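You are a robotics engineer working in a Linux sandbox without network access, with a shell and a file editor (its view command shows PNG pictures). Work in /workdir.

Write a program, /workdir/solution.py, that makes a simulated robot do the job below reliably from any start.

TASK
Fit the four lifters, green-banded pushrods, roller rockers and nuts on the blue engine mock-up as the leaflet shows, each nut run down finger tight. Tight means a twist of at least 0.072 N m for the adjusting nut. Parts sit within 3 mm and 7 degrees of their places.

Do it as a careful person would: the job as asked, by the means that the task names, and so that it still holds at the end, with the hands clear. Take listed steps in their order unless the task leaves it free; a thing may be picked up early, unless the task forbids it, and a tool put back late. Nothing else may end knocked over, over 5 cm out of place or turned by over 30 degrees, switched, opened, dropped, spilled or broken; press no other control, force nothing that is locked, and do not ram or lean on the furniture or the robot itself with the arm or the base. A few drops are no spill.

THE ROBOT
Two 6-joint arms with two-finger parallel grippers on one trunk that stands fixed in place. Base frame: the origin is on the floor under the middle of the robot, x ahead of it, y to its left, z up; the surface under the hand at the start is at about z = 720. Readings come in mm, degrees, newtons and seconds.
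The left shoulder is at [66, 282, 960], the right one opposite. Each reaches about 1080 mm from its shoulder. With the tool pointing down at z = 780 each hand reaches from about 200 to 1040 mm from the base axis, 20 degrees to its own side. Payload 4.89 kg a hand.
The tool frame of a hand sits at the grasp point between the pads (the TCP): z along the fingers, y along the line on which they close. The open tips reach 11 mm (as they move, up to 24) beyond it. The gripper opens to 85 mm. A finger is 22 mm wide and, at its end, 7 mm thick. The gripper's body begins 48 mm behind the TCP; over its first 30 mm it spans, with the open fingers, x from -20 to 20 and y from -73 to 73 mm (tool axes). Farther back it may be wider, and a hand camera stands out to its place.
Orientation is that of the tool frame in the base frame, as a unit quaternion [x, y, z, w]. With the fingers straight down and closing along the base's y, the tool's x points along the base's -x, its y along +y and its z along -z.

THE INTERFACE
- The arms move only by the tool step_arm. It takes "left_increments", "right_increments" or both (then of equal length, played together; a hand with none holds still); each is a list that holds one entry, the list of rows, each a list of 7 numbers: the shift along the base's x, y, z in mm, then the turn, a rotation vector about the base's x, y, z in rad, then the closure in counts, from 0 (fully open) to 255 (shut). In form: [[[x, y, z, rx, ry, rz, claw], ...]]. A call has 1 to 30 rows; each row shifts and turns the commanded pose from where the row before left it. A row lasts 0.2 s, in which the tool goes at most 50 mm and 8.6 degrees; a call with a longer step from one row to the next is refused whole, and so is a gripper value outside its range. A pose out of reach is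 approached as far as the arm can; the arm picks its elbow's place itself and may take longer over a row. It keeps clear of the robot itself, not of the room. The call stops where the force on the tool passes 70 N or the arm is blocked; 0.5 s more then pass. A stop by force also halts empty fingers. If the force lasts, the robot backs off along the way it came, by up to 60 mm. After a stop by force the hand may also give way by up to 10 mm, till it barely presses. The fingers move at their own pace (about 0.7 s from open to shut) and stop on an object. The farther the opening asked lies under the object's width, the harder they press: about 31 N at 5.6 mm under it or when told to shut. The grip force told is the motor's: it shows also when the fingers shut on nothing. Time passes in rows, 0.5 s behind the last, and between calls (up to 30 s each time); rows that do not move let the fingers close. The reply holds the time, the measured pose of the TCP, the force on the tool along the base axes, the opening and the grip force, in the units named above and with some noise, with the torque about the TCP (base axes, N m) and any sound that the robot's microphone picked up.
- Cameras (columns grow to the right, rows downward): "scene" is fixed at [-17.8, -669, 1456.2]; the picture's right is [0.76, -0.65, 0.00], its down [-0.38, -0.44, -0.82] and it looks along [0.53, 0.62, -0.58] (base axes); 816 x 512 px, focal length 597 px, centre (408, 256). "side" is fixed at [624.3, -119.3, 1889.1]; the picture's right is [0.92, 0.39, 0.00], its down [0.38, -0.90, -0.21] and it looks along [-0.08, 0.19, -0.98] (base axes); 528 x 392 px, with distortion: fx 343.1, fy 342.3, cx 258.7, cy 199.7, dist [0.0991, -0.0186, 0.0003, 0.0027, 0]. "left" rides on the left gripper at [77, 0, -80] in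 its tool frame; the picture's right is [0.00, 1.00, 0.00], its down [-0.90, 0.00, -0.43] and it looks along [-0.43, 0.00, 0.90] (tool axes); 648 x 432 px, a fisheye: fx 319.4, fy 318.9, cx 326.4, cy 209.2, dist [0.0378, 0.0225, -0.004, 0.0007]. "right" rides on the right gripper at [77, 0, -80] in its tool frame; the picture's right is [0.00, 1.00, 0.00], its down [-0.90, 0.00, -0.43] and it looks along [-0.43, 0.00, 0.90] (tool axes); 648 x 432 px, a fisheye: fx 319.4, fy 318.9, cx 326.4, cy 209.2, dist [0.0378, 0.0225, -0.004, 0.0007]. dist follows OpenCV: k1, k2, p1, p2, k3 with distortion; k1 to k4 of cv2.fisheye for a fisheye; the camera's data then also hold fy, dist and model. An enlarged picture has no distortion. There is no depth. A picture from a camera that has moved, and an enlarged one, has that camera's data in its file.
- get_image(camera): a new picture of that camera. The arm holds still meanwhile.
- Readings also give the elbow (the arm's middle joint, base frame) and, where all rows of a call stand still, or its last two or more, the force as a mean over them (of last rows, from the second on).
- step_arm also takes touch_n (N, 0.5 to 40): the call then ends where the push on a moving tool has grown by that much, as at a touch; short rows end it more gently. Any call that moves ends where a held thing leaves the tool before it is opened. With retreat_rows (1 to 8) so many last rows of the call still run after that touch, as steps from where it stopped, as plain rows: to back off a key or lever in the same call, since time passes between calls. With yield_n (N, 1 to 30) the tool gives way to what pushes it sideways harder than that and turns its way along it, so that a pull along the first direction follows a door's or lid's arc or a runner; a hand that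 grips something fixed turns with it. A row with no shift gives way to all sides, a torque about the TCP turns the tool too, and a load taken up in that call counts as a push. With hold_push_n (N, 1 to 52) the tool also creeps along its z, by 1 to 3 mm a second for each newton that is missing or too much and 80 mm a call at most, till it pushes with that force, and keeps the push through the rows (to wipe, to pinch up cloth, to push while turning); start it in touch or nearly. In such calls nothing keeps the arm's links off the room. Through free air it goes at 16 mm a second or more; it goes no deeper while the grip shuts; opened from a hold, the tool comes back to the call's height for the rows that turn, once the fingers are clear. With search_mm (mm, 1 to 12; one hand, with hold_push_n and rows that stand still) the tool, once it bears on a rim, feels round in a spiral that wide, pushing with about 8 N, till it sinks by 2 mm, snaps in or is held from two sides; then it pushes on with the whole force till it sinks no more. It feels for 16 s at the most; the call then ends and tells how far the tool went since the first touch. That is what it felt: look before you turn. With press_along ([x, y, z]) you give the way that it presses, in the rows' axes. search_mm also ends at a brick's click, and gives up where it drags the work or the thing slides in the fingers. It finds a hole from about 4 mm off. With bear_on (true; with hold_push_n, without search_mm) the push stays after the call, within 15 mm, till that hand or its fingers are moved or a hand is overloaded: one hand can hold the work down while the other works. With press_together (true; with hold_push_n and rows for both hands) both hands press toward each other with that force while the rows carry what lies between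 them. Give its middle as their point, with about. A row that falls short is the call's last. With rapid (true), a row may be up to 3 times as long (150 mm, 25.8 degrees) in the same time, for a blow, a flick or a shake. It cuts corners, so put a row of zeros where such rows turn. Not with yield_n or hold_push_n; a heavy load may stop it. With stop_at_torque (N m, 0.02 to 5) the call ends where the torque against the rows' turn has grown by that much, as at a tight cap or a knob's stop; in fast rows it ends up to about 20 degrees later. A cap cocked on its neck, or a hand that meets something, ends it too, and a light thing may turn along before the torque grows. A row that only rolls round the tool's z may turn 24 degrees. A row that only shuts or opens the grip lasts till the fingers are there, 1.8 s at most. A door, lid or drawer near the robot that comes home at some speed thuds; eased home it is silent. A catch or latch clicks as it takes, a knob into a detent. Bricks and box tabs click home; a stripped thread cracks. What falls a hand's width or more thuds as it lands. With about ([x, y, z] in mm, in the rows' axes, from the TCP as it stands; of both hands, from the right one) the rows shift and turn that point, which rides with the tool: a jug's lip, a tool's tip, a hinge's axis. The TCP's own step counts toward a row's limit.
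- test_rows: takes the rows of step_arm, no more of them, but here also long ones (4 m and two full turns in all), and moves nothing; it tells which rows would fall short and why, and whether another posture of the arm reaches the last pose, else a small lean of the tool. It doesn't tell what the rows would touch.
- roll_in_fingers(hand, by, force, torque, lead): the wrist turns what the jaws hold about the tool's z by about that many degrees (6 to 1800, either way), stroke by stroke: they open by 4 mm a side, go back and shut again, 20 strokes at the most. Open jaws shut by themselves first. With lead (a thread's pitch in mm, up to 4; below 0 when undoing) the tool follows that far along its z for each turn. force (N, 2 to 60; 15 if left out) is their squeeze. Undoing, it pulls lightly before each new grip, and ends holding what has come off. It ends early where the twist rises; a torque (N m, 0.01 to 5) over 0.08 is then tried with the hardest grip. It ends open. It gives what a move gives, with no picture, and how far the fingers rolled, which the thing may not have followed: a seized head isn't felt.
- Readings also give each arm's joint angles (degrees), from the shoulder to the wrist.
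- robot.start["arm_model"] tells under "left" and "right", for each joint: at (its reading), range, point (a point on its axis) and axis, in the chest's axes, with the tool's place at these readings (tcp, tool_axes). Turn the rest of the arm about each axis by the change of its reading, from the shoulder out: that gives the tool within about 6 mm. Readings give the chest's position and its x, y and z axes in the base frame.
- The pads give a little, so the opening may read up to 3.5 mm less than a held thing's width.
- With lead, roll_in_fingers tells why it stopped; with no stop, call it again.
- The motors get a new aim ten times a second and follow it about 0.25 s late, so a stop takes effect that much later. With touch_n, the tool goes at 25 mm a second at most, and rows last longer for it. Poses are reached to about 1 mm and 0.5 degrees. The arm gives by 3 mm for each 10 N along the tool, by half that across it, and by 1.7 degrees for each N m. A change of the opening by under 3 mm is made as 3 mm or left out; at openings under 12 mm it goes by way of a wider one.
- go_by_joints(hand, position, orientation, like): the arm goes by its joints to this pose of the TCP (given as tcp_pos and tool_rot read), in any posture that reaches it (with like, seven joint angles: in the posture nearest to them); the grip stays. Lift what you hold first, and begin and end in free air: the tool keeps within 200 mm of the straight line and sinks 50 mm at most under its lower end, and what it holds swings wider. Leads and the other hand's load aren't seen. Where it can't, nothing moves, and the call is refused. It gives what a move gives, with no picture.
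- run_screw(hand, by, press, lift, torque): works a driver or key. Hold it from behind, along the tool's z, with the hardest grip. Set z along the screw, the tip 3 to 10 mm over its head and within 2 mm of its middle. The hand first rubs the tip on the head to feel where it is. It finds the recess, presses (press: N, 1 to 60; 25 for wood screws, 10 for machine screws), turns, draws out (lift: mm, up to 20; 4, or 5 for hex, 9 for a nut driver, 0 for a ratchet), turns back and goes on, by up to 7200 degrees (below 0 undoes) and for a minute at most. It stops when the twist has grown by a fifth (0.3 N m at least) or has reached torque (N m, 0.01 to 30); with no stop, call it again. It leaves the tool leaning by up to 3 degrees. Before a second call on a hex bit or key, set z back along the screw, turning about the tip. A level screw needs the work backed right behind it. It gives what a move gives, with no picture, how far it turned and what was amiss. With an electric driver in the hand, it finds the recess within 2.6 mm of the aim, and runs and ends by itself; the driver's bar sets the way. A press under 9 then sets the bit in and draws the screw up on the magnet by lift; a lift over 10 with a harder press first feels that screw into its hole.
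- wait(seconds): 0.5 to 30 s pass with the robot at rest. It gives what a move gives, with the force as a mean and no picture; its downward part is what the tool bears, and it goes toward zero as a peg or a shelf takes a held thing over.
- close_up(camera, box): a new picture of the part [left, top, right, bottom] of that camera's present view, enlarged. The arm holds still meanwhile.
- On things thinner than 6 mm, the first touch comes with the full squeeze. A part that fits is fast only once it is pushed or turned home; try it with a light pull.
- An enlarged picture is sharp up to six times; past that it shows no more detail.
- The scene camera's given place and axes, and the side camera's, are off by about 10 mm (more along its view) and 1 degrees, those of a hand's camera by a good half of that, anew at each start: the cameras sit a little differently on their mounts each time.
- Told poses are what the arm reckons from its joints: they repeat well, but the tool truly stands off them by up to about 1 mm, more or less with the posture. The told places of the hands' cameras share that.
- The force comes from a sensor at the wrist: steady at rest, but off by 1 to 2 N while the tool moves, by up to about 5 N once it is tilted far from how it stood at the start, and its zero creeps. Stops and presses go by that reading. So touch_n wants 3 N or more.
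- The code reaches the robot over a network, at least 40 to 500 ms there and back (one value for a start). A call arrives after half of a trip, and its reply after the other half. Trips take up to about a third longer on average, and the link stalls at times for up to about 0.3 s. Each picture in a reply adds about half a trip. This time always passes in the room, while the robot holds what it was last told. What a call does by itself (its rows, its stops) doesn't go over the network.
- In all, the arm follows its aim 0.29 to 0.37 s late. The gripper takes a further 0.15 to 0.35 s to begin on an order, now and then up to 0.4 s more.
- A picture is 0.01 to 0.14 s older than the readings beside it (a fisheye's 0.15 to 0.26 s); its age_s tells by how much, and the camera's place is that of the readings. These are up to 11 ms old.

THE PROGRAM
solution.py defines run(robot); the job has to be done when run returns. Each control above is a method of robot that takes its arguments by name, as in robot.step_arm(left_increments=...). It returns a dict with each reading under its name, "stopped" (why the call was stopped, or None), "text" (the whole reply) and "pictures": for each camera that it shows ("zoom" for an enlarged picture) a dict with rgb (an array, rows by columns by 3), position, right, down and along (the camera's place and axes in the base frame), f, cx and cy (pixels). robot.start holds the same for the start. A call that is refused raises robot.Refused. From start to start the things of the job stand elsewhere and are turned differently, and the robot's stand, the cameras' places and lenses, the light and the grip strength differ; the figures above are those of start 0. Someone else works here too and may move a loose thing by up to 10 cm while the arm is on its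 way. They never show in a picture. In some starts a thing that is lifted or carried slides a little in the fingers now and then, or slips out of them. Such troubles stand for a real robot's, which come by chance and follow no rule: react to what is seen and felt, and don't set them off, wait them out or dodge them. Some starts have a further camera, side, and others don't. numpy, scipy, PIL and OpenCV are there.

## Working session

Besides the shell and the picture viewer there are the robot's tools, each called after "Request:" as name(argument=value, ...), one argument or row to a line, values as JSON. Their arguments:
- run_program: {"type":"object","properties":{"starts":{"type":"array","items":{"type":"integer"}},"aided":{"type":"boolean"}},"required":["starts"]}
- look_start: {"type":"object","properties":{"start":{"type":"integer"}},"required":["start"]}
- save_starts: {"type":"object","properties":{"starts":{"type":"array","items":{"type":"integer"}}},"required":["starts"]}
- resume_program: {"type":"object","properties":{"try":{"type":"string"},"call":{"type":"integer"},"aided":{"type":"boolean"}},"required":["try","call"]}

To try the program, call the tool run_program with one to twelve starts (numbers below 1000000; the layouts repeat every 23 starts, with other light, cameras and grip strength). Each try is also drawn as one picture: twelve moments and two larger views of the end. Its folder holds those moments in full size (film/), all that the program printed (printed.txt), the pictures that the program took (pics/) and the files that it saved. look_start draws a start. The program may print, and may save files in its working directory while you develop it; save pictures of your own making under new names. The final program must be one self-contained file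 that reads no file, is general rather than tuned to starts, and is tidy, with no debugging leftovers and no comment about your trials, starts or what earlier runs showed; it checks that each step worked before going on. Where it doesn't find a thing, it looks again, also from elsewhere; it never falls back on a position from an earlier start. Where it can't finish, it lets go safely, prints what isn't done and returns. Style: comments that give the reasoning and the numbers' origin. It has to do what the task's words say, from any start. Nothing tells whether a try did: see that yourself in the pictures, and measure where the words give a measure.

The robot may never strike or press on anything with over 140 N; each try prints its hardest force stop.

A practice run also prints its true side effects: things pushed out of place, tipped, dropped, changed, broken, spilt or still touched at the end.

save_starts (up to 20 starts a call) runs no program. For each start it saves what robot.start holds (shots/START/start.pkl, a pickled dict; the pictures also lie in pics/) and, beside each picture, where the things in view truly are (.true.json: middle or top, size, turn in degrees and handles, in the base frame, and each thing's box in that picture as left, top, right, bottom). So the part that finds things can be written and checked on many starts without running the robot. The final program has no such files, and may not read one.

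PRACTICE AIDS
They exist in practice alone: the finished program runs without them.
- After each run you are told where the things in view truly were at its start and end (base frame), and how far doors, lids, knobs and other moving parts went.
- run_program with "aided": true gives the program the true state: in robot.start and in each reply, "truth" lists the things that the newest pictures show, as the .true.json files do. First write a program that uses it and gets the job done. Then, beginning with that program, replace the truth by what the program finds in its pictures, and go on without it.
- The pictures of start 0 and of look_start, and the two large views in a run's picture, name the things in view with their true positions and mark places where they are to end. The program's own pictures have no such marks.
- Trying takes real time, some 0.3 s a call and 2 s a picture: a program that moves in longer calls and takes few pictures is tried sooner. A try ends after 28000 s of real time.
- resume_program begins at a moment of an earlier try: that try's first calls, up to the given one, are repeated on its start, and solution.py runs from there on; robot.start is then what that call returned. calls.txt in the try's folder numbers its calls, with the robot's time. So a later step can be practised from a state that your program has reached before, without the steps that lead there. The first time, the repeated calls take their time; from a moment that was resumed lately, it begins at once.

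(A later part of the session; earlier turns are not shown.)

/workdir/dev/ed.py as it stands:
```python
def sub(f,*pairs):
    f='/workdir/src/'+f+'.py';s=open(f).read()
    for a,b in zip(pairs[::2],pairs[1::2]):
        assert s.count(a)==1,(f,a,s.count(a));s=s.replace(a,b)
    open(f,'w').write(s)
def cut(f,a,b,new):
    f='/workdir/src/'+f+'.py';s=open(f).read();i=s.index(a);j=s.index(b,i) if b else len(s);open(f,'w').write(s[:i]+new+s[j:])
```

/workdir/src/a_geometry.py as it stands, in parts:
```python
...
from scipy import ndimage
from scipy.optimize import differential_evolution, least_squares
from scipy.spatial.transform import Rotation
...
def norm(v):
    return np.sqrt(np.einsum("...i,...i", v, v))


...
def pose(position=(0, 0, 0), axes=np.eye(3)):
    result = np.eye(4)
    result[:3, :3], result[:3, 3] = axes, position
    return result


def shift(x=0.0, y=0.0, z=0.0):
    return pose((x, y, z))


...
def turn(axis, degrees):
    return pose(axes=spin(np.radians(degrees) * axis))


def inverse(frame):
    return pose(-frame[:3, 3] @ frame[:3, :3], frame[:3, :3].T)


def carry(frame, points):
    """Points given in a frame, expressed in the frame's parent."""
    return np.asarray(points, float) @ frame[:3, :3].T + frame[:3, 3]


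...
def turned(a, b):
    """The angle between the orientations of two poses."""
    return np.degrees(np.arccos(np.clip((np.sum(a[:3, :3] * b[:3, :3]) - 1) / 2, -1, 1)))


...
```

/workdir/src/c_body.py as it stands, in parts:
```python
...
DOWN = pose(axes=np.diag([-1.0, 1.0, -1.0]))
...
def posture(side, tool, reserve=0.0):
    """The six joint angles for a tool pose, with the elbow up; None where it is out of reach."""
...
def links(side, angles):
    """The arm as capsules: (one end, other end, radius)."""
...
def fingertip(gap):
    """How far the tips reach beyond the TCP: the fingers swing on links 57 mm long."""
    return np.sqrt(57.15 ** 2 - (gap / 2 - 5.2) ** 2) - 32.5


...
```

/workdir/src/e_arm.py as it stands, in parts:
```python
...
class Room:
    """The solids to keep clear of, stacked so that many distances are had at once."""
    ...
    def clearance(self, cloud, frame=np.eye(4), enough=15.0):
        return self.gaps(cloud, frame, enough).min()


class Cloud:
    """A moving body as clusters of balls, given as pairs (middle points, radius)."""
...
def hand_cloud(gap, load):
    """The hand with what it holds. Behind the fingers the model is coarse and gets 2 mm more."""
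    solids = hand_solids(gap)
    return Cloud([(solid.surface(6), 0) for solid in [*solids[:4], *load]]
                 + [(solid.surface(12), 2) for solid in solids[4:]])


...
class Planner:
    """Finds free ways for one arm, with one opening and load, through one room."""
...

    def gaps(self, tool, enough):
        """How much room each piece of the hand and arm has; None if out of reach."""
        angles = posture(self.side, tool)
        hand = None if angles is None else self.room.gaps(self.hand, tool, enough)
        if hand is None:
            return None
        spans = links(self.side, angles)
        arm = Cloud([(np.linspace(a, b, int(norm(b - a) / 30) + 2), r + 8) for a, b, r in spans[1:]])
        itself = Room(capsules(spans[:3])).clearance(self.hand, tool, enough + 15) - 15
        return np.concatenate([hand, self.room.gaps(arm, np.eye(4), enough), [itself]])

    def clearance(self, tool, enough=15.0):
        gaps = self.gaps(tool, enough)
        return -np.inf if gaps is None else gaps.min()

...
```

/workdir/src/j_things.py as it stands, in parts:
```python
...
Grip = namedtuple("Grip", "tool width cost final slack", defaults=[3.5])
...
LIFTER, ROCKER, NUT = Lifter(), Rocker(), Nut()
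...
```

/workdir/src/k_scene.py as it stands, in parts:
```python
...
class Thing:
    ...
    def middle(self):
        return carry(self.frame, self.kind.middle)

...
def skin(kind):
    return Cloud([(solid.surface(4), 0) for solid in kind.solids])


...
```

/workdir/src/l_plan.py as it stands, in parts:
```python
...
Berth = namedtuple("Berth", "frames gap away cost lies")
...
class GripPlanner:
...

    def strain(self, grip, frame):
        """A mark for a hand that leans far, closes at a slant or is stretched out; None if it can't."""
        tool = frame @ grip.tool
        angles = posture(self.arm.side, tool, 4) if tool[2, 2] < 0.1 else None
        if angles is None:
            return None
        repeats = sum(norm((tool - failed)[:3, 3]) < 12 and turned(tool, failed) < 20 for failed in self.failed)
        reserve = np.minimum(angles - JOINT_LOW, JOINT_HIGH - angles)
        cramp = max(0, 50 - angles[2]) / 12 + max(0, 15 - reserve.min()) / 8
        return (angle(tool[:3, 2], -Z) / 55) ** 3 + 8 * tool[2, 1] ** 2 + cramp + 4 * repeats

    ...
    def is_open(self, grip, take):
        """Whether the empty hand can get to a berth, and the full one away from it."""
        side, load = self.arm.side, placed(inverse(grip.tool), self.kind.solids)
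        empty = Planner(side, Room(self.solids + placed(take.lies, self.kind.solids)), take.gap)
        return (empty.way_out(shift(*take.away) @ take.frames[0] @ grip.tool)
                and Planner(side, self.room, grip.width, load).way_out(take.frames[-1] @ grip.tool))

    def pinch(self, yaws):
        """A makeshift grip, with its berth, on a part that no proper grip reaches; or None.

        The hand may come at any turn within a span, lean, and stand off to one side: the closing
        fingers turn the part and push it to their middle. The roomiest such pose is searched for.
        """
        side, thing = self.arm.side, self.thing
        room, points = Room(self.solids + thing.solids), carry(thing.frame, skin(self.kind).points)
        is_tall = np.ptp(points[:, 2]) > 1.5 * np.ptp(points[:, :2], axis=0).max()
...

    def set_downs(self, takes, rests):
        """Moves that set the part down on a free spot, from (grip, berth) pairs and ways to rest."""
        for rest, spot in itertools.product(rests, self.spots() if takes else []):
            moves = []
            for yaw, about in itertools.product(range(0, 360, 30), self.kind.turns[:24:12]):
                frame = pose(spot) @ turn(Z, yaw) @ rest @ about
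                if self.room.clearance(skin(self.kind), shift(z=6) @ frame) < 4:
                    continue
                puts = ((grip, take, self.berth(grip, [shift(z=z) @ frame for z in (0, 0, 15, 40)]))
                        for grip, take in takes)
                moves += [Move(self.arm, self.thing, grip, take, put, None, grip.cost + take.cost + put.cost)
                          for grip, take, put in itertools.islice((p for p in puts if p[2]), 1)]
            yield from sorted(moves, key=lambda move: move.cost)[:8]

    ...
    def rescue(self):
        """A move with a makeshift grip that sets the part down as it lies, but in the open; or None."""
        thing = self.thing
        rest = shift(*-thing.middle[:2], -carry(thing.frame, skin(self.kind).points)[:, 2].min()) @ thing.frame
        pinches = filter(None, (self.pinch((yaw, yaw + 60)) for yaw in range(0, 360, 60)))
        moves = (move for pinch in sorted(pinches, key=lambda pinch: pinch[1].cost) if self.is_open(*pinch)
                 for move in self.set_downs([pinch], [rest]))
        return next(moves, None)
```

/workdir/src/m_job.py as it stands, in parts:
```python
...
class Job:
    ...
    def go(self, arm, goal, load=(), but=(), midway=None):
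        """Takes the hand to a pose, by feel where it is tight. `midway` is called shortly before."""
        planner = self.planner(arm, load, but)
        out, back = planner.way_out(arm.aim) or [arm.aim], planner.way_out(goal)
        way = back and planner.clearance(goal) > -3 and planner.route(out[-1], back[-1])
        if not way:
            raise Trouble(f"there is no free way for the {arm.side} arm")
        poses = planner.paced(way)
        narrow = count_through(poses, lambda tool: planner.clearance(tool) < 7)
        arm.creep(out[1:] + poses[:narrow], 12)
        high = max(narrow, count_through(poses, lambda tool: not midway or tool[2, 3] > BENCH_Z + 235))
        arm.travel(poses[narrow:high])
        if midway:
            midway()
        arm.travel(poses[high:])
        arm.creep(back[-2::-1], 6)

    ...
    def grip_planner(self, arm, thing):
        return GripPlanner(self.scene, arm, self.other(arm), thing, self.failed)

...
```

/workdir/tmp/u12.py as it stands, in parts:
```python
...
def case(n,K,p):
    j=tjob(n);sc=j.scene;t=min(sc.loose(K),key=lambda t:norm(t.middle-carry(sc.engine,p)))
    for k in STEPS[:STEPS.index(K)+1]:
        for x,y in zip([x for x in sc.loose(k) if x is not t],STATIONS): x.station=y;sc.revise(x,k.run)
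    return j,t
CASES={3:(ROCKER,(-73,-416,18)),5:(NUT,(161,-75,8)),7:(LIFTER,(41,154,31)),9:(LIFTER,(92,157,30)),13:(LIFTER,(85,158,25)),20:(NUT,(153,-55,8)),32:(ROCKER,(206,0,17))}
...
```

```bash
cd /workdir && python - <<'E'
exec(open('dev/ed.py').read())
sub('e_arm','''    def gaps(self, tool, enough):
        """How much room each piece of the hand and arm has; None if out of reach."""
        angles = posture(self.side, tool)
        hand = None if angles is None else self.room.gaps(self.hand, tool, enough)
        if hand is None:
            return None
        spans = links(self.side, angles)
        arm = Cloud([(np.linspace(a, b, int(norm(b - a) / 30) + 2), r + 8) for a, b, r in spans[1:]])
''','''    def gaps(self, tool, enough, is_bold=False):
        """How much room each piece of the hand and arm has; None if out of reach.

        A bold reckoning leaves out the allowance for the hand's coarse model, and most of the arm's.
        """
        angles = posture(self.side, tool)
        if angles is None:
            return None
        spans, allowance = links(self.side, angles), 4 if is_bold else 8
        hand = self.room.gaps(self.hand, tool, enough) + is_bold * self.hand.radii[self.hand.starts]
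        arm = Cloud([(np.linspace(a, b, int(norm(b - a) / 30) + 2), r + allowance) for a, b, r in spans[1:]])
''')
cut('l_plan','    def pinch(self','    def set_downs(','''    def pinches(self):
        """Makeshift grips, with their berths, on a part that no proper grip reaches: best first.

        The hand may come at any turn, lean, and stand off to one side: the closing fingers turn
        the part and push it to their middle. The roomiest of many random poses are refined.
        """
        thing = self.thing
        room, points = Room(self.solids + thing.solids), carry(thing.frame, skin(self.kind).points)
        is_tall = self.kind is not ROCKER and abs(thing.frame[2, 2]) > 0.8
        anchor = points[points[:, 2] > points[:, 2].max() - 20].mean(0) if is_tall else thing.middle
        narrowest = self.kind.grips[0].width

        def tool_at(x):
            yaw, slant, tilt, across, aside, depth = x
            tool = pose(anchor) @ turn(Z, yaw) @ turn(X, slant) @ turn(Y, tilt) @ DOWN
            return tool @ shift(across, aside, depth - fingertip(25))

        def span(tool):  # of the part between the pads
            local = carry(inverse(tool), points)
            ys = local[(np.abs(local[:, 0]) < 11) & (local[:, 2] < fingertip(25)), 1]
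            return ys.min(), ys.max()

        def spares(x, gap):
            tool = tool_at(x)
            opened = Planner(self.arm.side, room, gap).gaps(tool, 8, is_bold=True)
            if opened is None:
                return None
            for cloud in (hand_cloud(narrowest, ()), hand_cloud((gap + narrowest) // 2, ())):
                closing = self.room.gaps(cloud, tool, 8) + cloud.radii[cloud.starts]
                opened[:len(closing)] = np.minimum(opened[:len(closing)], closing)
            return opened

        def drawbacks(x, gap):
            result, gaps = np.full(40, 0.0), spares(x, gap)
            result[:5] = (x[1:] - (0, 0, 0, 0, 9)) / (14, 120, 7, 14, 5)
            if gaps is None:
                return result + 99
            result[-len(gaps):] = np.maximum(7 - gaps, 0) ** 2 / 12
            return result

        def limits(gap):
            aside = 1 if is_tall else min(18, (gap - narrowest) / 2)
            return np.array([(-360, -20, -75, -8, -aside, 2), (720, 20, 75, 8, aside, 12)])

        starts, found = {}, []
        for gap in narrowest + Planner.random.choice([6, 10, 18, 32, 46][:2 if is_tall else 5], 1500):
            x = Planner.random.uniform(*limits(gap)) * (1 / 3, 1, 1, 1, 0.5, 0.3) + (120, 0, 0, 0, 0, 2)
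            mark, sort = norm(drawbacks(x, gap)), (x[0] // 30, round(x[2] / 50))
            if mark < starts.get(sort, [np.inf])[0]:
                starts[sort] = mark, x, gap
        for _, x, gap in sorted(starts.values(), key=lambda start: start[0])[:16]:
            best = least_squares(drawbacks, x, bounds=limits(gap), args=[gap], max_nfev=30, xtol=1e-4)
            if drawbacks(best.x, gap)[0] < 50 and spares(best.x, gap).min() > self.TIGHT:
                tool = tool_at(best.x)
                frame = shift(*-np.mean(span(tool)) * tool[:3, 1]) @ thing.frame
                found.append((Grip(inverse(frame) @ tool, round(np.ptp(span(tool))), 15, False, 85),
                              Berth([frame, shift(z=3) @ frame], gap, 0 * Z, best.cost + 4 * self.repeats(tool),
                                    thing.frame)))
                DBG.append((best.cost,spares(best.x,gap).min(),gap,best.x))
        return sorted(found, key=lambda pinch: pinch[1].cost)

''')
sub('l_plan','''        repeats = sum(norm((tool - failed)[:3, 3]) < 12 and turned(tool, failed) < 20 for failed in self.failed)
''','','cramp + 4 * repeats','cramp + 4 * self.repeats(tool)','''    def strain(self''','''    def repeats(self, tool):
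        """How often something has gone wrong at about this pose."""
        return sum(norm((tool - failed)[:3, 3]) < 12 and turned(tool, failed) < 20 for failed in self.failed)

    def strain(self''','''        pinches = filter(None, (self.pinch((yaw, yaw + 60)) for yaw in range(0, 360, 60)))
        moves = (move for pinch in sorted(pinches, key=lambda pinch: pinch[1].cost) if self.is_open(*pinch)
''','''        moves = (move for pinch in self.pinches() if self.is_open(*pinch)
''')
sub('a_geometry','differential_evolution, least_squares','least_squares')
sub('m_job','planner.clearance(goal) > -3','planner.clearance(goal) > -5')
E
cat >> tmp/u12.py <<'E'
CASES.update({23:(ROCKER,(188,-75,19)),24:(ROCKER,(187,27,19)),8:(NUT,(-115,-82,8)),11:(ROCKER,(214,-33,19)),12:(NUT,(137,-66,13)),18:(LIFTER,(-124,-3,11)),30:(ROCKER,(162,-13,19))})
if sys.argv[1]=='p':
  for n in map(int,sys.argv[2:]):
    j,t=case(n%23,*CASES[n])
    for arm in j.arms:
        DBG.clear();t0=time.time();P=j.grip_planner(arm,t);L=P.pinches();t1=time.time();DBG.sort(key=lambda d:d[0])
        print(n,t.kind.name,arm.side,f'{t1-t0:.0f}s',len(L),*[f'| c{c:.1f} s{s:.1f} g{g} {x.round().astype(int).tolist()} {"open" if P.is_open(*p) else "SHUT"}'.replace(', ',',') for (c,s,g,x),p in zip(DBG,L[:3])],f'{time.time()-t1:.0f}s',flush=True)
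E
export OMP_NUM_THREADS=1; timeout 570 python -W ignore tmp/u12.py p 7 9 13 8 18 12 > tmp/a.txt 2>&1 & timeout 570 python -W ignore tmp/u12.py p 5 20 32 24 11 30 > tmp/b.txt 2>&1; wait; cat tmp/a.txt tmp/b.txt
```

```text
7 lifter left 5s 1 | c10.7 s1.7 g28 [127,4,63,6,0,3] SHUT 0s
7 lifter right 5s 0 0s
9 lifter left 5s 6 | c1.7 s3.9 g32 [149,17,-8,-2,-1,5] open | c2.6 s3.6 g32 [317,-15,1,-2,0,4] open | c3.6 s3.0 g32 [213,20,-26,4,1,2] SHUT 12s
9 lifter right 4s 0 0s
13 lifter left 3s 3 | c3.4 s2.3 g32 [268,9,-9,5,0,4] SHUT | c6.9 s2.0 g28 [267,10,-15,-8,0,4] SHUT | c11.1 s1.9 g28 [333,5,-54,-1,-1,5] SHUT 0s
13 lifter right 4s 2 | c10.1 s1.7 g32 [153,-5,54,4,0,4] SHUT | c11.1 s2.0 g28 [334,4,-54,-1,-1,5] SHUT 0s
8 nut left 6s 15 | c1.0 s4.9 g36 [4,0,0,-2,-1,3] open | c1.0 s4.6 g50 [355,-1,0,0,-4,3] open | c1.3 s3.5 g28 [7,-4,0,0,-1,3] open 0s
8 nut right 6s 14 | c1.0 s4.4 g36 [14,0,0,2,-1,3] open | c1.1 s4.5 g50 [0,3,0,-2,7,3] open | c1.2 s4.4 g64 [346,2,0,3,8,3] open 0s
18 lifter left 5s 16 | c0.3 s5.2 g68 [180,0,0,0,0,6] open | c0.3 s5.3 g68 [201,0,0,1,0,6] open | c0.3 s5.2 g68 [180,0,0,0,0,6] open 13s
18 lifter right 5s 16 | c0.3 s5.2 g68 [180,0,0,0,0,6] open | c0.3 s5.3 g68 [181,0,0,0,0,6] open | c0.3 s5.2 g68 [197,0,0,0,0,6] open 14s
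12 nut left 5s 7 | c0.6 s4.8 g64 [180,0,-17,1,0,4] open | c0.6 s5.0 g50 [180,-1,-17,1,1,4] open | c0.6 s5.1 g50 [178,1,-17,0,-1,4] open 30s
12 nut right 6s 4 | c0.6 s4.8 g50 [180,-1,-17,1,-2,4] open | c0.7 s5.1 g64 [180,0,-18,-2,0,4] open | c0.8 s4.8 g64 [161,1,-18,-1,-5,4] open 26s
5 nut left 3s 0 0s
5 nut right 5s 11 | c2.2 s4.0 g64 [283,1,68,8,7,3] open | c2.3 s4.1 g50 [101,-1,-55,-8,-7,2] open | c2.8 s3.1 g28 [279,-1,53,7,-1,2] open 22s
20 nut left 3s 0 0s
20 nut right 6s 5 | c2.3 s3.2 g64 [206,-6,-14,-4,-8,2] open | c3.5 s2.5 g64 [148,8,-12,-1,8,2] open | c3.5 s2.8 g50 [165,3,-14,-4,1,2] SHUT 21s
32 rocker left 3s 3 | c0.2 s5.6 g58 [322,0,-48,-3,0,8] open | c2.4 s3.4 g36 [130,-11,44,0,-1,3] open | c7.7 s1.4 g32 [129,-11,46,7,-1,4] SHUT 17s
32 rocker right 2s 0 0s
24 rocker left 3s 8 | c0.5 s5.0 g58 [101,8,22,-2,3,6] SHUT | c0.6 s5.5 g72 [106,10,22,-2,4,6] SHUT | c0.8 s5.2 g58 [285,-9,-21,5,-2,6] SHUT 0s
24 rocker right 5s 9 | c0.1 s6.1 g72 [271,0,62,1,0,9] open | c0.1 s6.1 g72 [271,0,62,1,0,9] open | c2.5 s4.2 g58 [309,-11,-3,6,-12,2] open 19s
11 rocker left 5s 0 0s
11 rocker right 4s 9 | c0.0 s6.3 g72 [74,0,-27,0,0,9] open | c0.0 s6.3 g72 [74,0,-27,0,0,9] open | c0.0 s6.3 g72 [74,0,-27,0,0,9] open 33s
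30 rocker left 4s 0 0s
30 rocker right 5s 7 | c0.1 s5.6 g58 [209,0,-12,-1,-2,8] open | c0.1 s5.6 g58 [209,-1,-12,-1,-2,8] open | c0.1 s5.5 g72 [180,2,-11,-1,0,8] SHUT 23s
```

```bash
cd /workdir && wc -l src/*.py dev/*.py && cat src/l_plan.py
```

```text
   174 src/a_geometry.py
    57 src/b_view.py
    91 src/c_body.py
    38 src/d_scene.py
   325 src/e_arm.py
   243 src/h_edges.py
    78 src/i_engine.py
   243 src/j_things.py
   187 src/k_scene.py
   236 src/l_plan.py
   424 src/m_job.py
    34 dev/ba0.py
    25 dev/ba1.py
    11 dev/cam0.py
    33 dev/cam1.py
   118 dev/dv.py
    17 dev/e1.py
    25 dev/e10.py
    21 dev/e11.py
    35 dev/e2.py
    38 dev/e3.py
    37 dev/e4.py
    28 dev/e5.py
    42 dev/e6.py
    26 dev/e7.py
    94 dev/e8.py
    15 dev/e9.py
     7 dev/ed.py
    24 dev/fake.py
    71 dev/hook.py
    14 dev/mont.py
    11 dev/probe2.py
    23 dev/probe_arm.py
    57 dev/smoke.py
     8 dev/sum.py
    63 dev/xlib.py
  2973 total


# ------------------------------------------------------------------------------ choosing a grip

# Where the hand takes or leaves a part: the part's frames from there out to free air, the opening
# of the empty hand and its shift out to free air, and a mark for how tight it all is.
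Berth = namedtuple("Berth", "frames gap away cost lies")
# A part's move by one arm; without a station it is only set down in a better place.
Move = namedtuple("Move", "arm thing grip take put station cost")


class GripPlanner:
    """Finds how one arm can take one part and put it somewhere, while the other arm rests."""

    TIGHT, ROOMY = 1.2, 12.0  # the least clearance allowed, and that beyond which more is no gain

    def __init__(self, scene, arm, other, thing, failed):
        self.scene, self.arm, self.thing, self.kind = scene, arm, thing, thing.kind
        self.solids = scene.solids([thing]) + arm_solids(other.side, posture(other.side, other.rest))
        self.room, self.fittings = Room(self.solids), {}
        self.failed = failed  # tool poses at which something went wrong

    def repeats(self, tool):
        """How often something has gone wrong at about this pose."""
        return sum(norm((tool - failed)[:3, 3]) < 12 and turned(tool, failed) < 20 for failed in self.failed)

    def strain(self, grip, frame):
        """A mark for a hand that leans far, closes at a slant or is stretched out; None if it can't."""
        tool = frame @ grip.tool
        angles = posture(self.arm.side, tool, 4) if tool[2, 2] < 0.1 else None
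        if angles is None:
            return None
        reserve = np.minimum(angles - JOINT_LOW, JOINT_HIGH - angles)
        cramp = max(0, 50 - angles[2]) / 12 + max(0, 15 - reserve.min()) / 8
        return (angle(tool[:3, 2], -Z) / 55) ** 3 + 8 * tool[2, 1] ** 2 + cramp + 4 * self.repeats(tool)

    def berth(self, grip, frames):
        """How the hand can hold the part along these frames and leave it at the first; or None."""
        strain = self.strain(grip, frames[0])
        if strain is None:
            return None

        def tightness(gap, tools):
            planner, cost = Planner(self.arm.side, self.room, gap), 0.0
            for tool in tools:
                clearance = planner.clearance(tool, self.ROOMY)
                if clearance < self.TIGHT or posture(self.arm.side, tool, 2) is None:
                    return np.inf
                cost += 8 / clearance / len(tools)
            return cost

        tool, options = frames[0] @ grip.tool, []
        gaps = list(itertools.takewhile(lambda gap: tightness(gap, [tool]) < np.inf,
                                        (min(grip.width + extra, 85) for extra in (5, 8, 13))))
        carried = tightness(grip.width, [frame @ grip.tool for frame in frames]) if gaps else np.inf
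        if carried == np.inf:
            return None
        # The open fingers can leave in any direction across the line on which they close.
        back, up = -tool[:3, 2], unit(Z - tool[2, 1] * tool[:3, 1])
        itself = Room(placed(frames[0], self.kind.solids))
        for gap, way in itertools.product(gaps, [back, up] if angle(back, up) > 15 else [back]):
            tools = [shift(*far * way) @ tool for far in (0, 10, 25, 48)]
            spare = [itself.clearance(hand_cloud(gap, ()), tool, 8) for tool in tools]
            if min(spare) > 2:
                cost = strain + carried + tightness(gap, tools) + 8 / min(spare)
                options.append(Berth(frames, gap, 48 * way, cost, frames[0]) if cost < np.inf else None)
        return cheapest(options)

    def lifts(self, frame):
        """The shifts by which the part itself comes free: straight up, or else at a slant."""
        room = Room(self.scene.solids(self.scene.holders(self.thing)))
        start = min(0, room.clearance(skin(self.kind), frame))
        ways = [Z, *unit(ring(0.6, 1, 8)), *unit(ring(2, 1, 8))] if self.kind.is_steady else [Z]
        free = [[shift(*far * way) for far in (0, 12, 25, 45)] for way in ways if all(
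            room.clearance(skin(self.kind), shift(*far * way) @ frame) > least
            for far, least in ((6, start - 1), (12, start - 1), (25, start - 0.5), (45, 0)))]
        return free[:1] if free and free[0][1][2, 3] == 12 else free[:3]

    def takes(self, frame, grips):
        """The grips in reach on a part that lies so, with its frame turned to suit: best first."""
        if len(self.kind.turns) > 1 and abs(frame[2, 2]) < 0.99:
            frame = aimed(frame[:3, 3], frame[:3, 2], Z)  # so that one turn closes level
        options = [(self.strain(grip, frame @ way), grip, frame @ way) for way in self.kind.turns
                   for grip in grips if (frame @ way @ grip.tool)[2, 2] < -0.3]
        return sorted(((strain + grip.cost, grip, turned_frame) for strain, grip, turned_frame in options
                       if strain is not None), key=lambda option: option[0])

    def fitting(self, grip):
        """The berth at the first open station that has one for this grip, and that station."""
        if id(grip) not in self.fittings:
            for y in self.scene.open_stations(self.kind):
                way = [self.arm.engine @ shift(y=y) @ frame for frame in self.kind.way]
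                put = cheapest(self.berth(grip, [frame @ about for frame in way])
                               for about in self.kind.turns[:24])
                self.fittings[id(grip)] = put, y
                if put:
                    break
        return self.fittings[id(grip)]

    def direct(self, frame=None):
        """The best move straight to the engine, or None."""
        frame = self.thing.frame if frame is None else frame
        lifts, moves = self.lifts(frame), []
        for _, grip, start in self.takes(frame, [grip for grip in self.kind.grips if grip.final]):
            if id(grip) in self.fittings and not self.fitting(grip)[0]:
                continue
            take = cheapest(self.berth(grip, [step @ start for step in lift]) for lift in lifts)
            put, station = self.fitting(grip) if take else (None, None)
            if put:
                moves.append(Move(self.arm, self.thing, grip, take, put, station, grip.cost + take.cost + put.cost))
                if len(moves) == 40:
                    break
        moves.sort(key=lambda move: move.cost)
        return next((move for move in moves[:9:3] if self.is_open(move.grip, move.take)), None)

    def spots(self):
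        """A few roomy places to set a part down, on the bench or on one of the engine's boards."""
        points = [carry(self.scene.engine, lattice(np.arange(-120, 220, 10), np.arange(-420, 420, 10), [0]))]
        points += [carry(board.frame, lattice(np.arange(-90, 91, 10), np.arange(-30, 31, 10), board.kind.middle[2:]))
                   for board in self.scene.loose(PEG_BOARD)]
        points += [carry(board.frame, lattice([-5], [-25, 0, 25], [30])) for board in self.scene.loose(STAND)]
        points = np.vstack(points)
        # A ball 70 mm across has to fit there, and the room at the hand's height counts as well.
        around = (points[:, None] + np.vstack([ring(36, 4, 12), ring(20, 4, 8), [4 * Z]])).reshape(-1, 3)
        points = points[self.room.distances(around).min(0).reshape(len(points), -1).min(1) > 3]
        roominess = sum(np.minimum(self.room.distances(points + z * Z).min(0) / z, 1) for z in (40, 80, 160))
        spots = []
        for point in points[np.argsort(-roominess)]:
            if len(spots) < 6 and all(norm(point - spot) > 70 for spot in spots):
                spots.append(point)
        return spots

    def is_open(self, grip, take):
        """Whether the empty hand can get to a berth, and the full one away from it."""
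        side, load = self.arm.side, placed(inverse(grip.tool), self.kind.solids)
        empty = Planner(side, Room(self.solids + placed(take.lies, self.kind.solids)), take.gap)
        return (empty.way_out(shift(*take.away) @ take.frames[0] @ grip.tool)
                and Planner(side, self.room, grip.width, load).way_out(take.frames[-1] @ grip.tool))

    def pinches(self):
        """Makeshift grips, with their berths, on a part that no proper grip reaches: best first.

        The hand may come at any turn, lean, and stand off to one side: the closing fingers turn
        the part and push it to their middle. The roomiest of many random poses are refined.
        """
        thing = self.thing
        room, points = Room(self.solids + thing.solids), carry(thing.frame, skin(self.kind).points)
        is_tall = self.kind is not ROCKER and abs(thing.frame[2, 2]) > 0.8
        anchor = points[points[:, 2] > points[:, 2].max() - 20].mean(0) if is_tall else thing.middle
        narrowest = self.kind.grips[0].width

        def tool_at(x):
            yaw, slant, tilt, across, aside, depth = x
            tool = pose(anchor) @ turn(Z, yaw) @ turn(X, slant) @ turn(Y, tilt) @ DOWN
            return tool @ shift(across, aside, depth - fingertip(25))

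        def span(tool):  # of the part between the pads
            local = carry(inverse(tool), points)
            ys = local[(np.abs(local[:, 0]) < 11) & (local[:, 2] < fingertip(25)), 1]
            return ys.min(), ys.max()

        def spares(x, gap):
            tool = tool_at(x)
            opened = Planner(self.arm.side, room, gap).gaps(tool, 8, is_bold=True)
            if opened is None:
                return None
            for cloud in (hand_cloud(narrowest, ()), hand_cloud((gap + narrowest) // 2, ())):
                closing = self.room.gaps(cloud, tool, 8) + cloud.radii[cloud.starts]
                opened[:len(closing)] = np.minimum(opened[:len(closing)], closing)
            return opened

        def drawbacks(x, gap):
            result, gaps = np.full(40, 0.0), spares(x, gap)
            result[:5] = (x[1:] - (0, 0, 0, 0, 9)) / (14, 120, 7, 14, 5)
            if gaps is None:
                return result + 99
            result[-len(gaps):] = np.maximum(7 - gaps, 0) ** 2 / 12
            return result

        def limits(gap):
            aside = 1 if is_tall else min(18, (gap - narrowest) / 2)
            return np.array([(-360, -20, -75, -8, -aside, 2), (720, 20, 75, 8, aside, 12)])

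        starts, found = {}, []
        for gap in narrowest + Planner.random.choice([6, 10, 18, 32, 46][:2 if is_tall else 5], 1500):
            x = Planner.random.uniform(*limits(gap)) * (1 / 3, 1, 1, 1, 0.5, 0.3) + (120, 0, 0, 0, 0, 2)
            mark, sort = norm(drawbacks(x, gap)), (x[0] // 30, round(x[2] / 50))
            if mark < starts.get(sort, [np.inf])[0]:
                starts[sort] = mark, x, gap
        for _, x, gap in sorted(starts.values(), key=lambda start: start[0])[:16]:
            best = least_squares(drawbacks, x, bounds=limits(gap), args=[gap], max_nfev=30, xtol=1e-4)
            if drawbacks(best.x, gap)[0] < 50 and spares(best.x, gap).min() > self.TIGHT:
                tool = tool_at(best.x)
                frame = shift(*-np.mean(span(tool)) * tool[:3, 1]) @ thing.frame
                found.append((Grip(inverse(frame) @ tool, round(np.ptp(span(tool))), 15, False, 85),
                              Berth([frame, shift(z=3) @ frame], gap, 0 * Z, best.cost + 4 * self.repeats(tool),
                                    thing.frame)))
                DBG.append((best.cost,spares(best.x,gap).min(),gap,best.x))
        return sorted(found, key=lambda pinch: pinch[1].cost)

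    def set_downs(self, takes, rests):
        """Moves that set the part down on a free spot, from (grip, berth) pairs and ways to rest."""
        for rest, spot in itertools.product(rests, self.spots() if takes else []):
            moves = []
            for yaw, about in itertools.product(range(0, 360, 30), self.kind.turns[:24:12]):
                frame = pose(spot) @ turn(Z, yaw) @ rest @ about
                if self.room.clearance(skin(self.kind), shift(z=6) @ frame) < 4:
                    continue
                puts = ((grip, take, self.berth(grip, [shift(z=z) @ frame for z in (0, 0, 15, 40)]))
                        for grip, take in takes)
                moves += [Move(self.arm, self.thing, grip, take, put, None, grip.cost + take.cost + put.cost)
                          for grip, take, put in itertools.islice((p for p in puts if p[2]), 1)]
            yield from sorted(moves, key=lambda move: move.cost)[:8]

    def proper_takes(self):
        """The proper grips that reach the part, each with its best berth: best first."""
        lifts, takes = self.lifts(self.thing.frame), {}
        for _, grip, start in self.takes(self.thing.frame, self.kind.grips):
            take = cheapest(self.berth(grip, [step @ start for step in lift]) for lift in lifts)
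            if take and (id(grip) not in takes or take.cost < takes[id(grip)][1].cost):
                takes[id(grip)] = grip, take
        takes = sorted(takes.values(), key=lambda pair: pair[0].cost + pair[1].cost)[:30]
        return takes if any(self.is_open(*take) for take in takes[:3]) else []

    def relays(self):
        """Moves with a proper grip that set the part down, the more useful ways to rest first."""
        moves = self.set_downs(self.proper_takes(), self.kind.rests)
        return (move for move in moves if self.is_open(move.grip, move.take))

    def rescue(self):
        """A move with a makeshift grip that sets the part down as it lies, but in the open; or None."""
        thing = self.thing
        rest = shift(*-thing.middle[:2], -carry(thing.frame, skin(self.kind).points)[:, 2].min()) @ thing.frame
        moves = (move for pinch in self.pinches() if self.is_open(*pinch)
                 for move in self.set_downs([pinch], [rest]))
        return next(moves, None)
```

```bash
cd /workdir && cat src/e_arm.py
```

```text
# ------------------------------------------------------------------------------------- moving

class Room:
    """The solids to keep clear of, stacked so that many distances are had at once."""

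    def __init__(self, solids):
        frames = np.array([solid.frame for solid in solids])
        self.origins, self.axes = frames[:, None, :3, 3], frames[:, :3, :3]
        self.half = np.array([solid.half for solid in solids])[:, None]
        self.is_round = np.array([solid.is_round for solid in solids])

    def distances(self, points, which=slice(None)):
        """Signed distances: a row for each solid, a column for each point."""
        q, is_round = np.abs((points - self.origins[which]) @ self.axes[which]), self.is_round[which]
        q[is_round, :, 0], q[is_round, :, 1] = np.hypot(q[is_round, :, 0], q[is_round, :, 1]), 0
        x, y, z = np.moveaxis(q - self.half[which], -1, 0)
        outside = np.sqrt(np.maximum(x, 0) ** 2 + np.maximum(y, 0) ** 2 + np.maximum(z, 0) ** 2)
        return outside + np.minimum(np.maximum(np.maximum(x, y), z), 0)

    def gaps(self, cloud, frame, enough):
        """How far each cluster of a cloud is from the solids; those far from them are skipped."""
        near = self.distances(carry(frame, cloud.middles)) - cloud.reaches < enough
        result = np.full(len(cloud.points), float(enough))
        if near.any():
            chosen = near.any(0)[cloud.cluster]
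            fine = self.distances(carry(frame, cloud.points[chosen]), near.any(1))
            result[chosen] = np.minimum(fine.min(0) - cloud.radii[chosen], enough)
        return np.minimum.reduceat(result, cloud.starts)

    def clearance(self, cloud, frame=np.eye(4), enough=15.0):
        return self.gaps(cloud, frame, enough).min()


class Cloud:
    """A moving body as clusters of balls, given as pairs (middle points, radius)."""

    def __init__(self, clusters):
        self.points = np.vstack([points for points, _ in clusters])
        self.cluster = np.repeat(np.arange(len(clusters)), [len(points) for points, _ in clusters])
        self.starts = np.searchsorted(self.cluster, np.arange(len(clusters)))
        self.radii = np.array([radius for _, radius in clusters], float)[self.cluster]
        self.middles = np.array([points.mean(0) for points, _ in clusters])
        self.reaches = np.array([norm(points - points.mean(0)).max() + radius
                                 for points, radius in clusters])


@functools.lru_cache(64)
def hand_cloud(gap, load):
    """The hand with what it holds. Behind the fingers the model is coarse and gets 2 mm more."""
    solids = hand_solids(gap)
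    return Cloud([(solid.surface(6), 0) for solid in [*solids[:4], *load]]
                 + [(solid.surface(12), 2) for solid in solids[4:]])


def capsules(spans):
    return [Solid(aimed((a + b) / 2, b - a, (0.3, 0.5, 0.7)), (r, r, norm(b - a) / 2 + r), True)
            for a, b, r in spans]


def arm_solids(side, angles):
    """An arm as the other one must keep clear of it."""
    hand = post(0, 0, 115, (-200, 40)).moved(link_frames(side, angles)[-1])
    return [hand, *capsules([(a, b, r + 15) for a, b, r in links(side, angles)])]


def between(a, b, share):
    """The pose at a share of the straight way from a to b."""
    return pose(a[:3, 3] + share * (b - a)[:3, 3], spin(share * swing(a, b)) @ a[:3, :3])


def cheapest(options):
    return min(filter(None, options), key=lambda option: option.cost, default=None)


WayOut = namedtuple("WayOut", "poses cost")


class Planner:
    """Finds free ways for one arm, with one opening and load, through one room."""

    MARGIN = 10.0  # kept on the way, as the arm lags behind its aim and rounds corners
    LEVERS = np.array([11, 11, 8, 5, 4, 2])  # about how many mm a degree of each joint moves
    random = np.random.default_rng(0)

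    def __init__(self, side, room, gap, load=()):
        self.side, self.room, self.hand = side, room, hand_cloud(gap, tuple(load))

    def tool(self, angles):
        return link_frames(self.side, angles)[-1]

    def gaps(self, tool, enough, is_bold=False):
        """How much room each piece of the hand and arm has; None if out of reach.

        A bold reckoning leaves out the allowance for the hand's coarse model, and most of the arm's.
        """
        angles = posture(self.side, tool)
        if angles is None:
            return None
        spans, allowance = links(self.side, angles), 4 if is_bold else 8
        hand = self.room.gaps(self.hand, tool, enough) + is_bold * self.hand.radii[self.hand.starts]
        arm = Cloud([(np.linspace(a, b, int(norm(b - a) / 30) + 2), r + allowance) for a, b, r in spans[1:]])
        itself = Room(capsules(spans[:3])).clearance(self.hand, tool, enough + 15) - 15
        return np.concatenate([hand, self.room.gaps(arm, np.eye(4), enough), [itself]])

    def clearance(self, tool, enough=15.0):
        gaps = self.gaps(tool, enough)
        return -np.inf if gaps is None else gaps.min()

    def can_rise(self, tool):
        """Whether the way straight up, to above the engine, is free."""
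        had = self.clearance(tool)
        return all(self.clearance(shift(z=rise) @ tool) > min(self.MARGIN, had - 0.7 + 0.05 * rise)
                   for rise in self.random.permutation(np.arange(10, BENCH_Z + 290 - tool[2, 3], 15)))

    def drawn_out(self, tool, pull):
        """The poses through which the hand goes if it is pulled one way while all things repel it.

        Gives them with a mark for how tight it was, or None if the hand does not come free.
        """
        def nudged(tool, step):  # turns are about the hand's middle, and count in mm at its rim
            middle = carry(tool, -80 * Z)
            return pose(middle + step[:3], spin(step[3:] / 80)) @ shift(*-middle) @ tool

        poses, cost, least = [tool], 0.0, np.minimum(self.gaps(tool, 12) - 0.5, 1)
        for count in range(120):
            gaps, *probes = [self.gaps(nudged(poses[-1], step), 12) for step in 0.5 * np.eye(7, 6, -1)]
            is_stuck = count > 8 and norm((poses[-1] - poses[-8])[:3, 3]) + turned(poses[-1], poses[-8]) < 3
            if is_stuck or any(g is None for g in (gaps, *probes)) or np.any(gaps < least):
                break
            if count % 4 == 3 and self.can_rise(poses[-1]):
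                return WayOut(poses, cost)
            slopes, weights = 2 * (np.array(probes) - gaps), 3 / np.maximum(gaps, 1)
            step = np.linalg.solve(np.eye(6) + slopes * weights @ slopes.T, pull + slopes * weights @ (12 - gaps))
            poses.append(nudged(poses[-1], step * min(0.7, 4 / norm(step))))
            cost += weights.max() ** 2
        return None

    def way_out(self, tool):
        """Tool poses that lead from a tight place to one with the full margin; or None."""
        poses = [tool]
        if not self.can_rise(tool):
            pulls = np.pad(5 * unit([Z, *ring(1, 0.4, 8)]), ((0, 0), (0, 3)))
            way = self.clearance(tool) > -9 and cheapest(self.drawn_out(tool, pull) for pull in pulls)
            if not way:
                return None
            poses = way.poses
        while -9 < self.clearance(poses[-1]) < self.MARGIN and poses[-1][2, 3] < BENCH_Z + 290:
            poses.append(shift(z=4) @ poses[-1])
        return poses

    def is_free(self, a, b, ends):
        """Whether the way between two postures keeps the margin, which shrinks near the ends."""
        count = int(norm((b - a) * self.LEVERS) / 10) + 2
        for angles in self.random.permutation(np.linspace(a, b, count + 1)[1:]):
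            needed = min(self.MARGIN, *(had - 0.7 + 0.04 * norm((angles - end) * self.LEVERS)
                                        for end, had in ends))
            if self.clearance(self.tool(angles), self.MARGIN) < needed:
                return False
        return True

    def route(self, start, goal, tries=500):
        """Postures that lead from one tool pose to another, or None.

        A tree of free moves grows from either end, mostly upward, until the two can be joined.
        """
        roots = [posture(self.side, tool) for tool in (start, goal)]
        if any(root is None for root in roots):
            return None
        ends = [(root, self.clearance(tool)) for root, tool in zip(roots, (start, goal))]
        if self.is_free(*roots, ends):
            return roots
        trees = [[[root]] for root in roots]
        for attempt in range(tries):
            mine, other = trees[attempt % 2], trees[1 - attempt % 2]
            branch = mine[-1 if attempt < 10 else self.random.integers(len(mine))]
            tool = self.tool(branch[-1])
            if attempt < 10:
                tool = shift(z=70) @ tool
            else:
                size = self.random.choice([0.15, 0.4, 1.0])
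                way = self.random.normal(0, 40, 3) + self.random.random(2) @ [90 * Z, -90 * tool[:3, 2]]
                twist = self.random.normal(0, 0.25, 3) + self.random.normal(0, 0.6) * tool[:3, 2]
                tool = pose(tool[:3, 3] + size * way, spin(size * twist) @ tool[:3, :3])
            angles = posture(self.side, tool)
            if angles is None or not self.is_free(branch[-1], angles, ends):
                continue
            mine.append(branch + [angles])
            highest = max(other, key=lambda way: self.tool(way[-1])[2, 3])
            nearest = min(other, key=lambda way: norm((way[-1] - angles) * self.LEVERS))
            for rest in [nearest] + [highest] * (highest is not nearest):
                if self.is_free(angles, rest[-1], ends):
                    way = mine[-1] + rest[::-1]
                    return self.shortened(way[::-1] if attempt % 2 else way, ends)
        return None

    def shortened(self, way, ends):
        result, i = [way[0]], 0
        while i < len(way) - 1:
            i = next(j for j in range(len(way) - 1, i, -1)
                     if j == i + 1 or self.is_free(way[i], way[j], ends))
            result.append(way[i])
        return result

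    def paced(self, way):
        """A tool pose for each row along the way: the less room there is, the shorter the row."""
        poses = [self.tool(way[0])]
        for a, b in zip(way, way[1:]):
            share = 0.0
            while share < 1:
                stride = np.clip(5 + 0.55 * self.clearance(poses[-1], 70), 6, 42)
                ahead = self.tool(a + (share + 0.001) * (b - a))
                moved, swung = norm((ahead - poses[-1])[:3, 3]), turned(ahead, poses[-1])
                rows = max((moved + 1.5 * swung) / stride, swung / 7.8, 1e-6)
                share = min(1.0, share + 0.001 / rows)
                poses.append(self.tool(a + share * (b - a)))
        return poses[1:]


class Arm:
    """One arm with its gripper and camera."""

    def __init__(self, robot, side):
        self.robot, self.side, self.reply = robot, side, robot.start
        self.mount = np.eye(4)  # how the camera truly sits, against where it is told to be
        self.engine = None  # the engine's frame as this arm reckons it
        self.aim = self.tool  # the commanded pose, from which rows count
        self.closure = 0
        self.rest = mirrored(side, shift(300, 600, 1230) @ DOWN)  # high up, outside its own shoulder

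    def reading(self, name):
        return self.reply[f"{self.side}_{name}"]

    @property
    def tool(self):
        return pose(self.reading("tcp_pos"), Rotation.from_quat(self.reading("tool_rot")).as_matrix())

    @property
    def gap(self):
        return self.reading("finger_gap")

    @property
    def angles(self):
        return np.delete(self.reading("joint angles"), 2)  # the third of the seven never turns

    def call(self, control, **arguments):
        try:
            return getattr(self.robot, control)(**arguments)
        except self.robot.Refused as refusal:
            raise Trouble(f"the robot refused {control}: {refusal}") from refusal

    def follow(self, poses, **options):
        """Plays a row for each pose. Gives why the robot stopped early, or None."""
        for first in range(0, len(poses), 30):
            batch = poses[first:first + 30]
            rows = [[*(b - a)[:3, 3].tolist(), *swing(a, b).tolist(), self.closure]
                    for a, b in zip([self.aim, *batch], batch)]
            self.reply = self.call("step_arm", **{f"{self.side}_increments": [rows]}, **options)
            self.aim, stopped = batch[-1], self.reply["stopped"]
            warnings = [key for key in self.reply if "out of reach" in key or "leant on" in key]
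            if stopped or warnings or "hold_push_n" in options:
                self.aim = self.tool
                if warnings:
                    raise Trouble(warnings[0])
                return stopped
        return None

    def travel(self, poses):
        stopped = self.follow(poses + poses[-1:] * 2)  # two still rows let the arm come to rest
        if stopped:
            raise Trouble(f"the {self.side} arm stopped on its way: {stopped}")

    def line(self, goal, stride):
        count = int((norm((goal - self.aim)[:3, 3]) + 1.5 * turned(goal, self.aim)) / stride) + 1
        return [between(self.aim, goal, (k + 1) / count) for k in range(count)]

    def slide(self, goal):
        self.travel(self.line(goal, 7))

    def feel(self, goal, force=4):
        """Goes straight toward a pose till something is touched; 4 N is just over the noise."""
        return self.follow(self.line(goal, 3), touch_n=force)

    def creep(self, poses, force):
        stopped = self.follow(poses, touch_n=force)
        if stopped:
            raise Trouble(f"the {self.side} hand stopped in a narrow place: {stopped}")

    def trim(self, goal):
        """Goes to a pose more exactly than the 1 mm to which the arm does by itself."""
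        self.slide(goal)
        for _ in range(5):
            miss = (goal - self.tool)[:3, 3]
            if norm(miss) < 0.4:
                break
            self.travel([shift(*0.7 * miss) @ self.aim])

    def press_down(self, **options):
        """Pushes down lightly for 2.4 s: enough for a chamfer to lead a part in, and 35 mm on."""
        self.follow([self.aim] * 12, hold_push_n=8, press_along=[0, 0, -1], **options)

    def set_gap(self, gap):
        closure = int(np.clip(round(3 * (85 - gap)), 0, 255))
        if closure != self.closure or abs(gap - self.gap) > 3:
            self.closure = closure
            self.follow([self.aim])

    def roll(self, **options):
        """Turns what is between the fingers. Gives how far, and whether the twist stopped it."""
        self.reply = self.call("roll_in_fingers", hand=self.side, **options)
        self.aim, self.closure = self.tool, round(3 * (85 - self.gap))
        return float(self.reply.get("fingers rolled", 0)), "twist" in (self.reply["stopped"] or "")

    def picture(self, point, width):
        """An enlarged picture that shows so many mm around a point."""
        camera = self.robot.start["pictures"][self.side]
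        q = carry(inverse(self.tool @ HAND_CAMERA @ self.mount), point)
        middle = (camera["cx"], camera["cy"]) + camera["f"] * unit(q[:2]) * np.radians(angle(q, Z))
        half = np.clip(camera["f"] * np.arctan(width / 2 / norm(q)), 50, 200)
        middle = np.clip(middle, half, np.array(camera["rgb"].shape[1::-1]) - half)
        corners = [int(value) for value in (*(middle - half), *(middle + half))]
        view = View(self.call("close_up", camera=self.side, box=corners)["pictures"]["zoom"], self.mount)
        view.fingers = placed(self.tool, hand_solids(self.gap)[:10])
        return view
```

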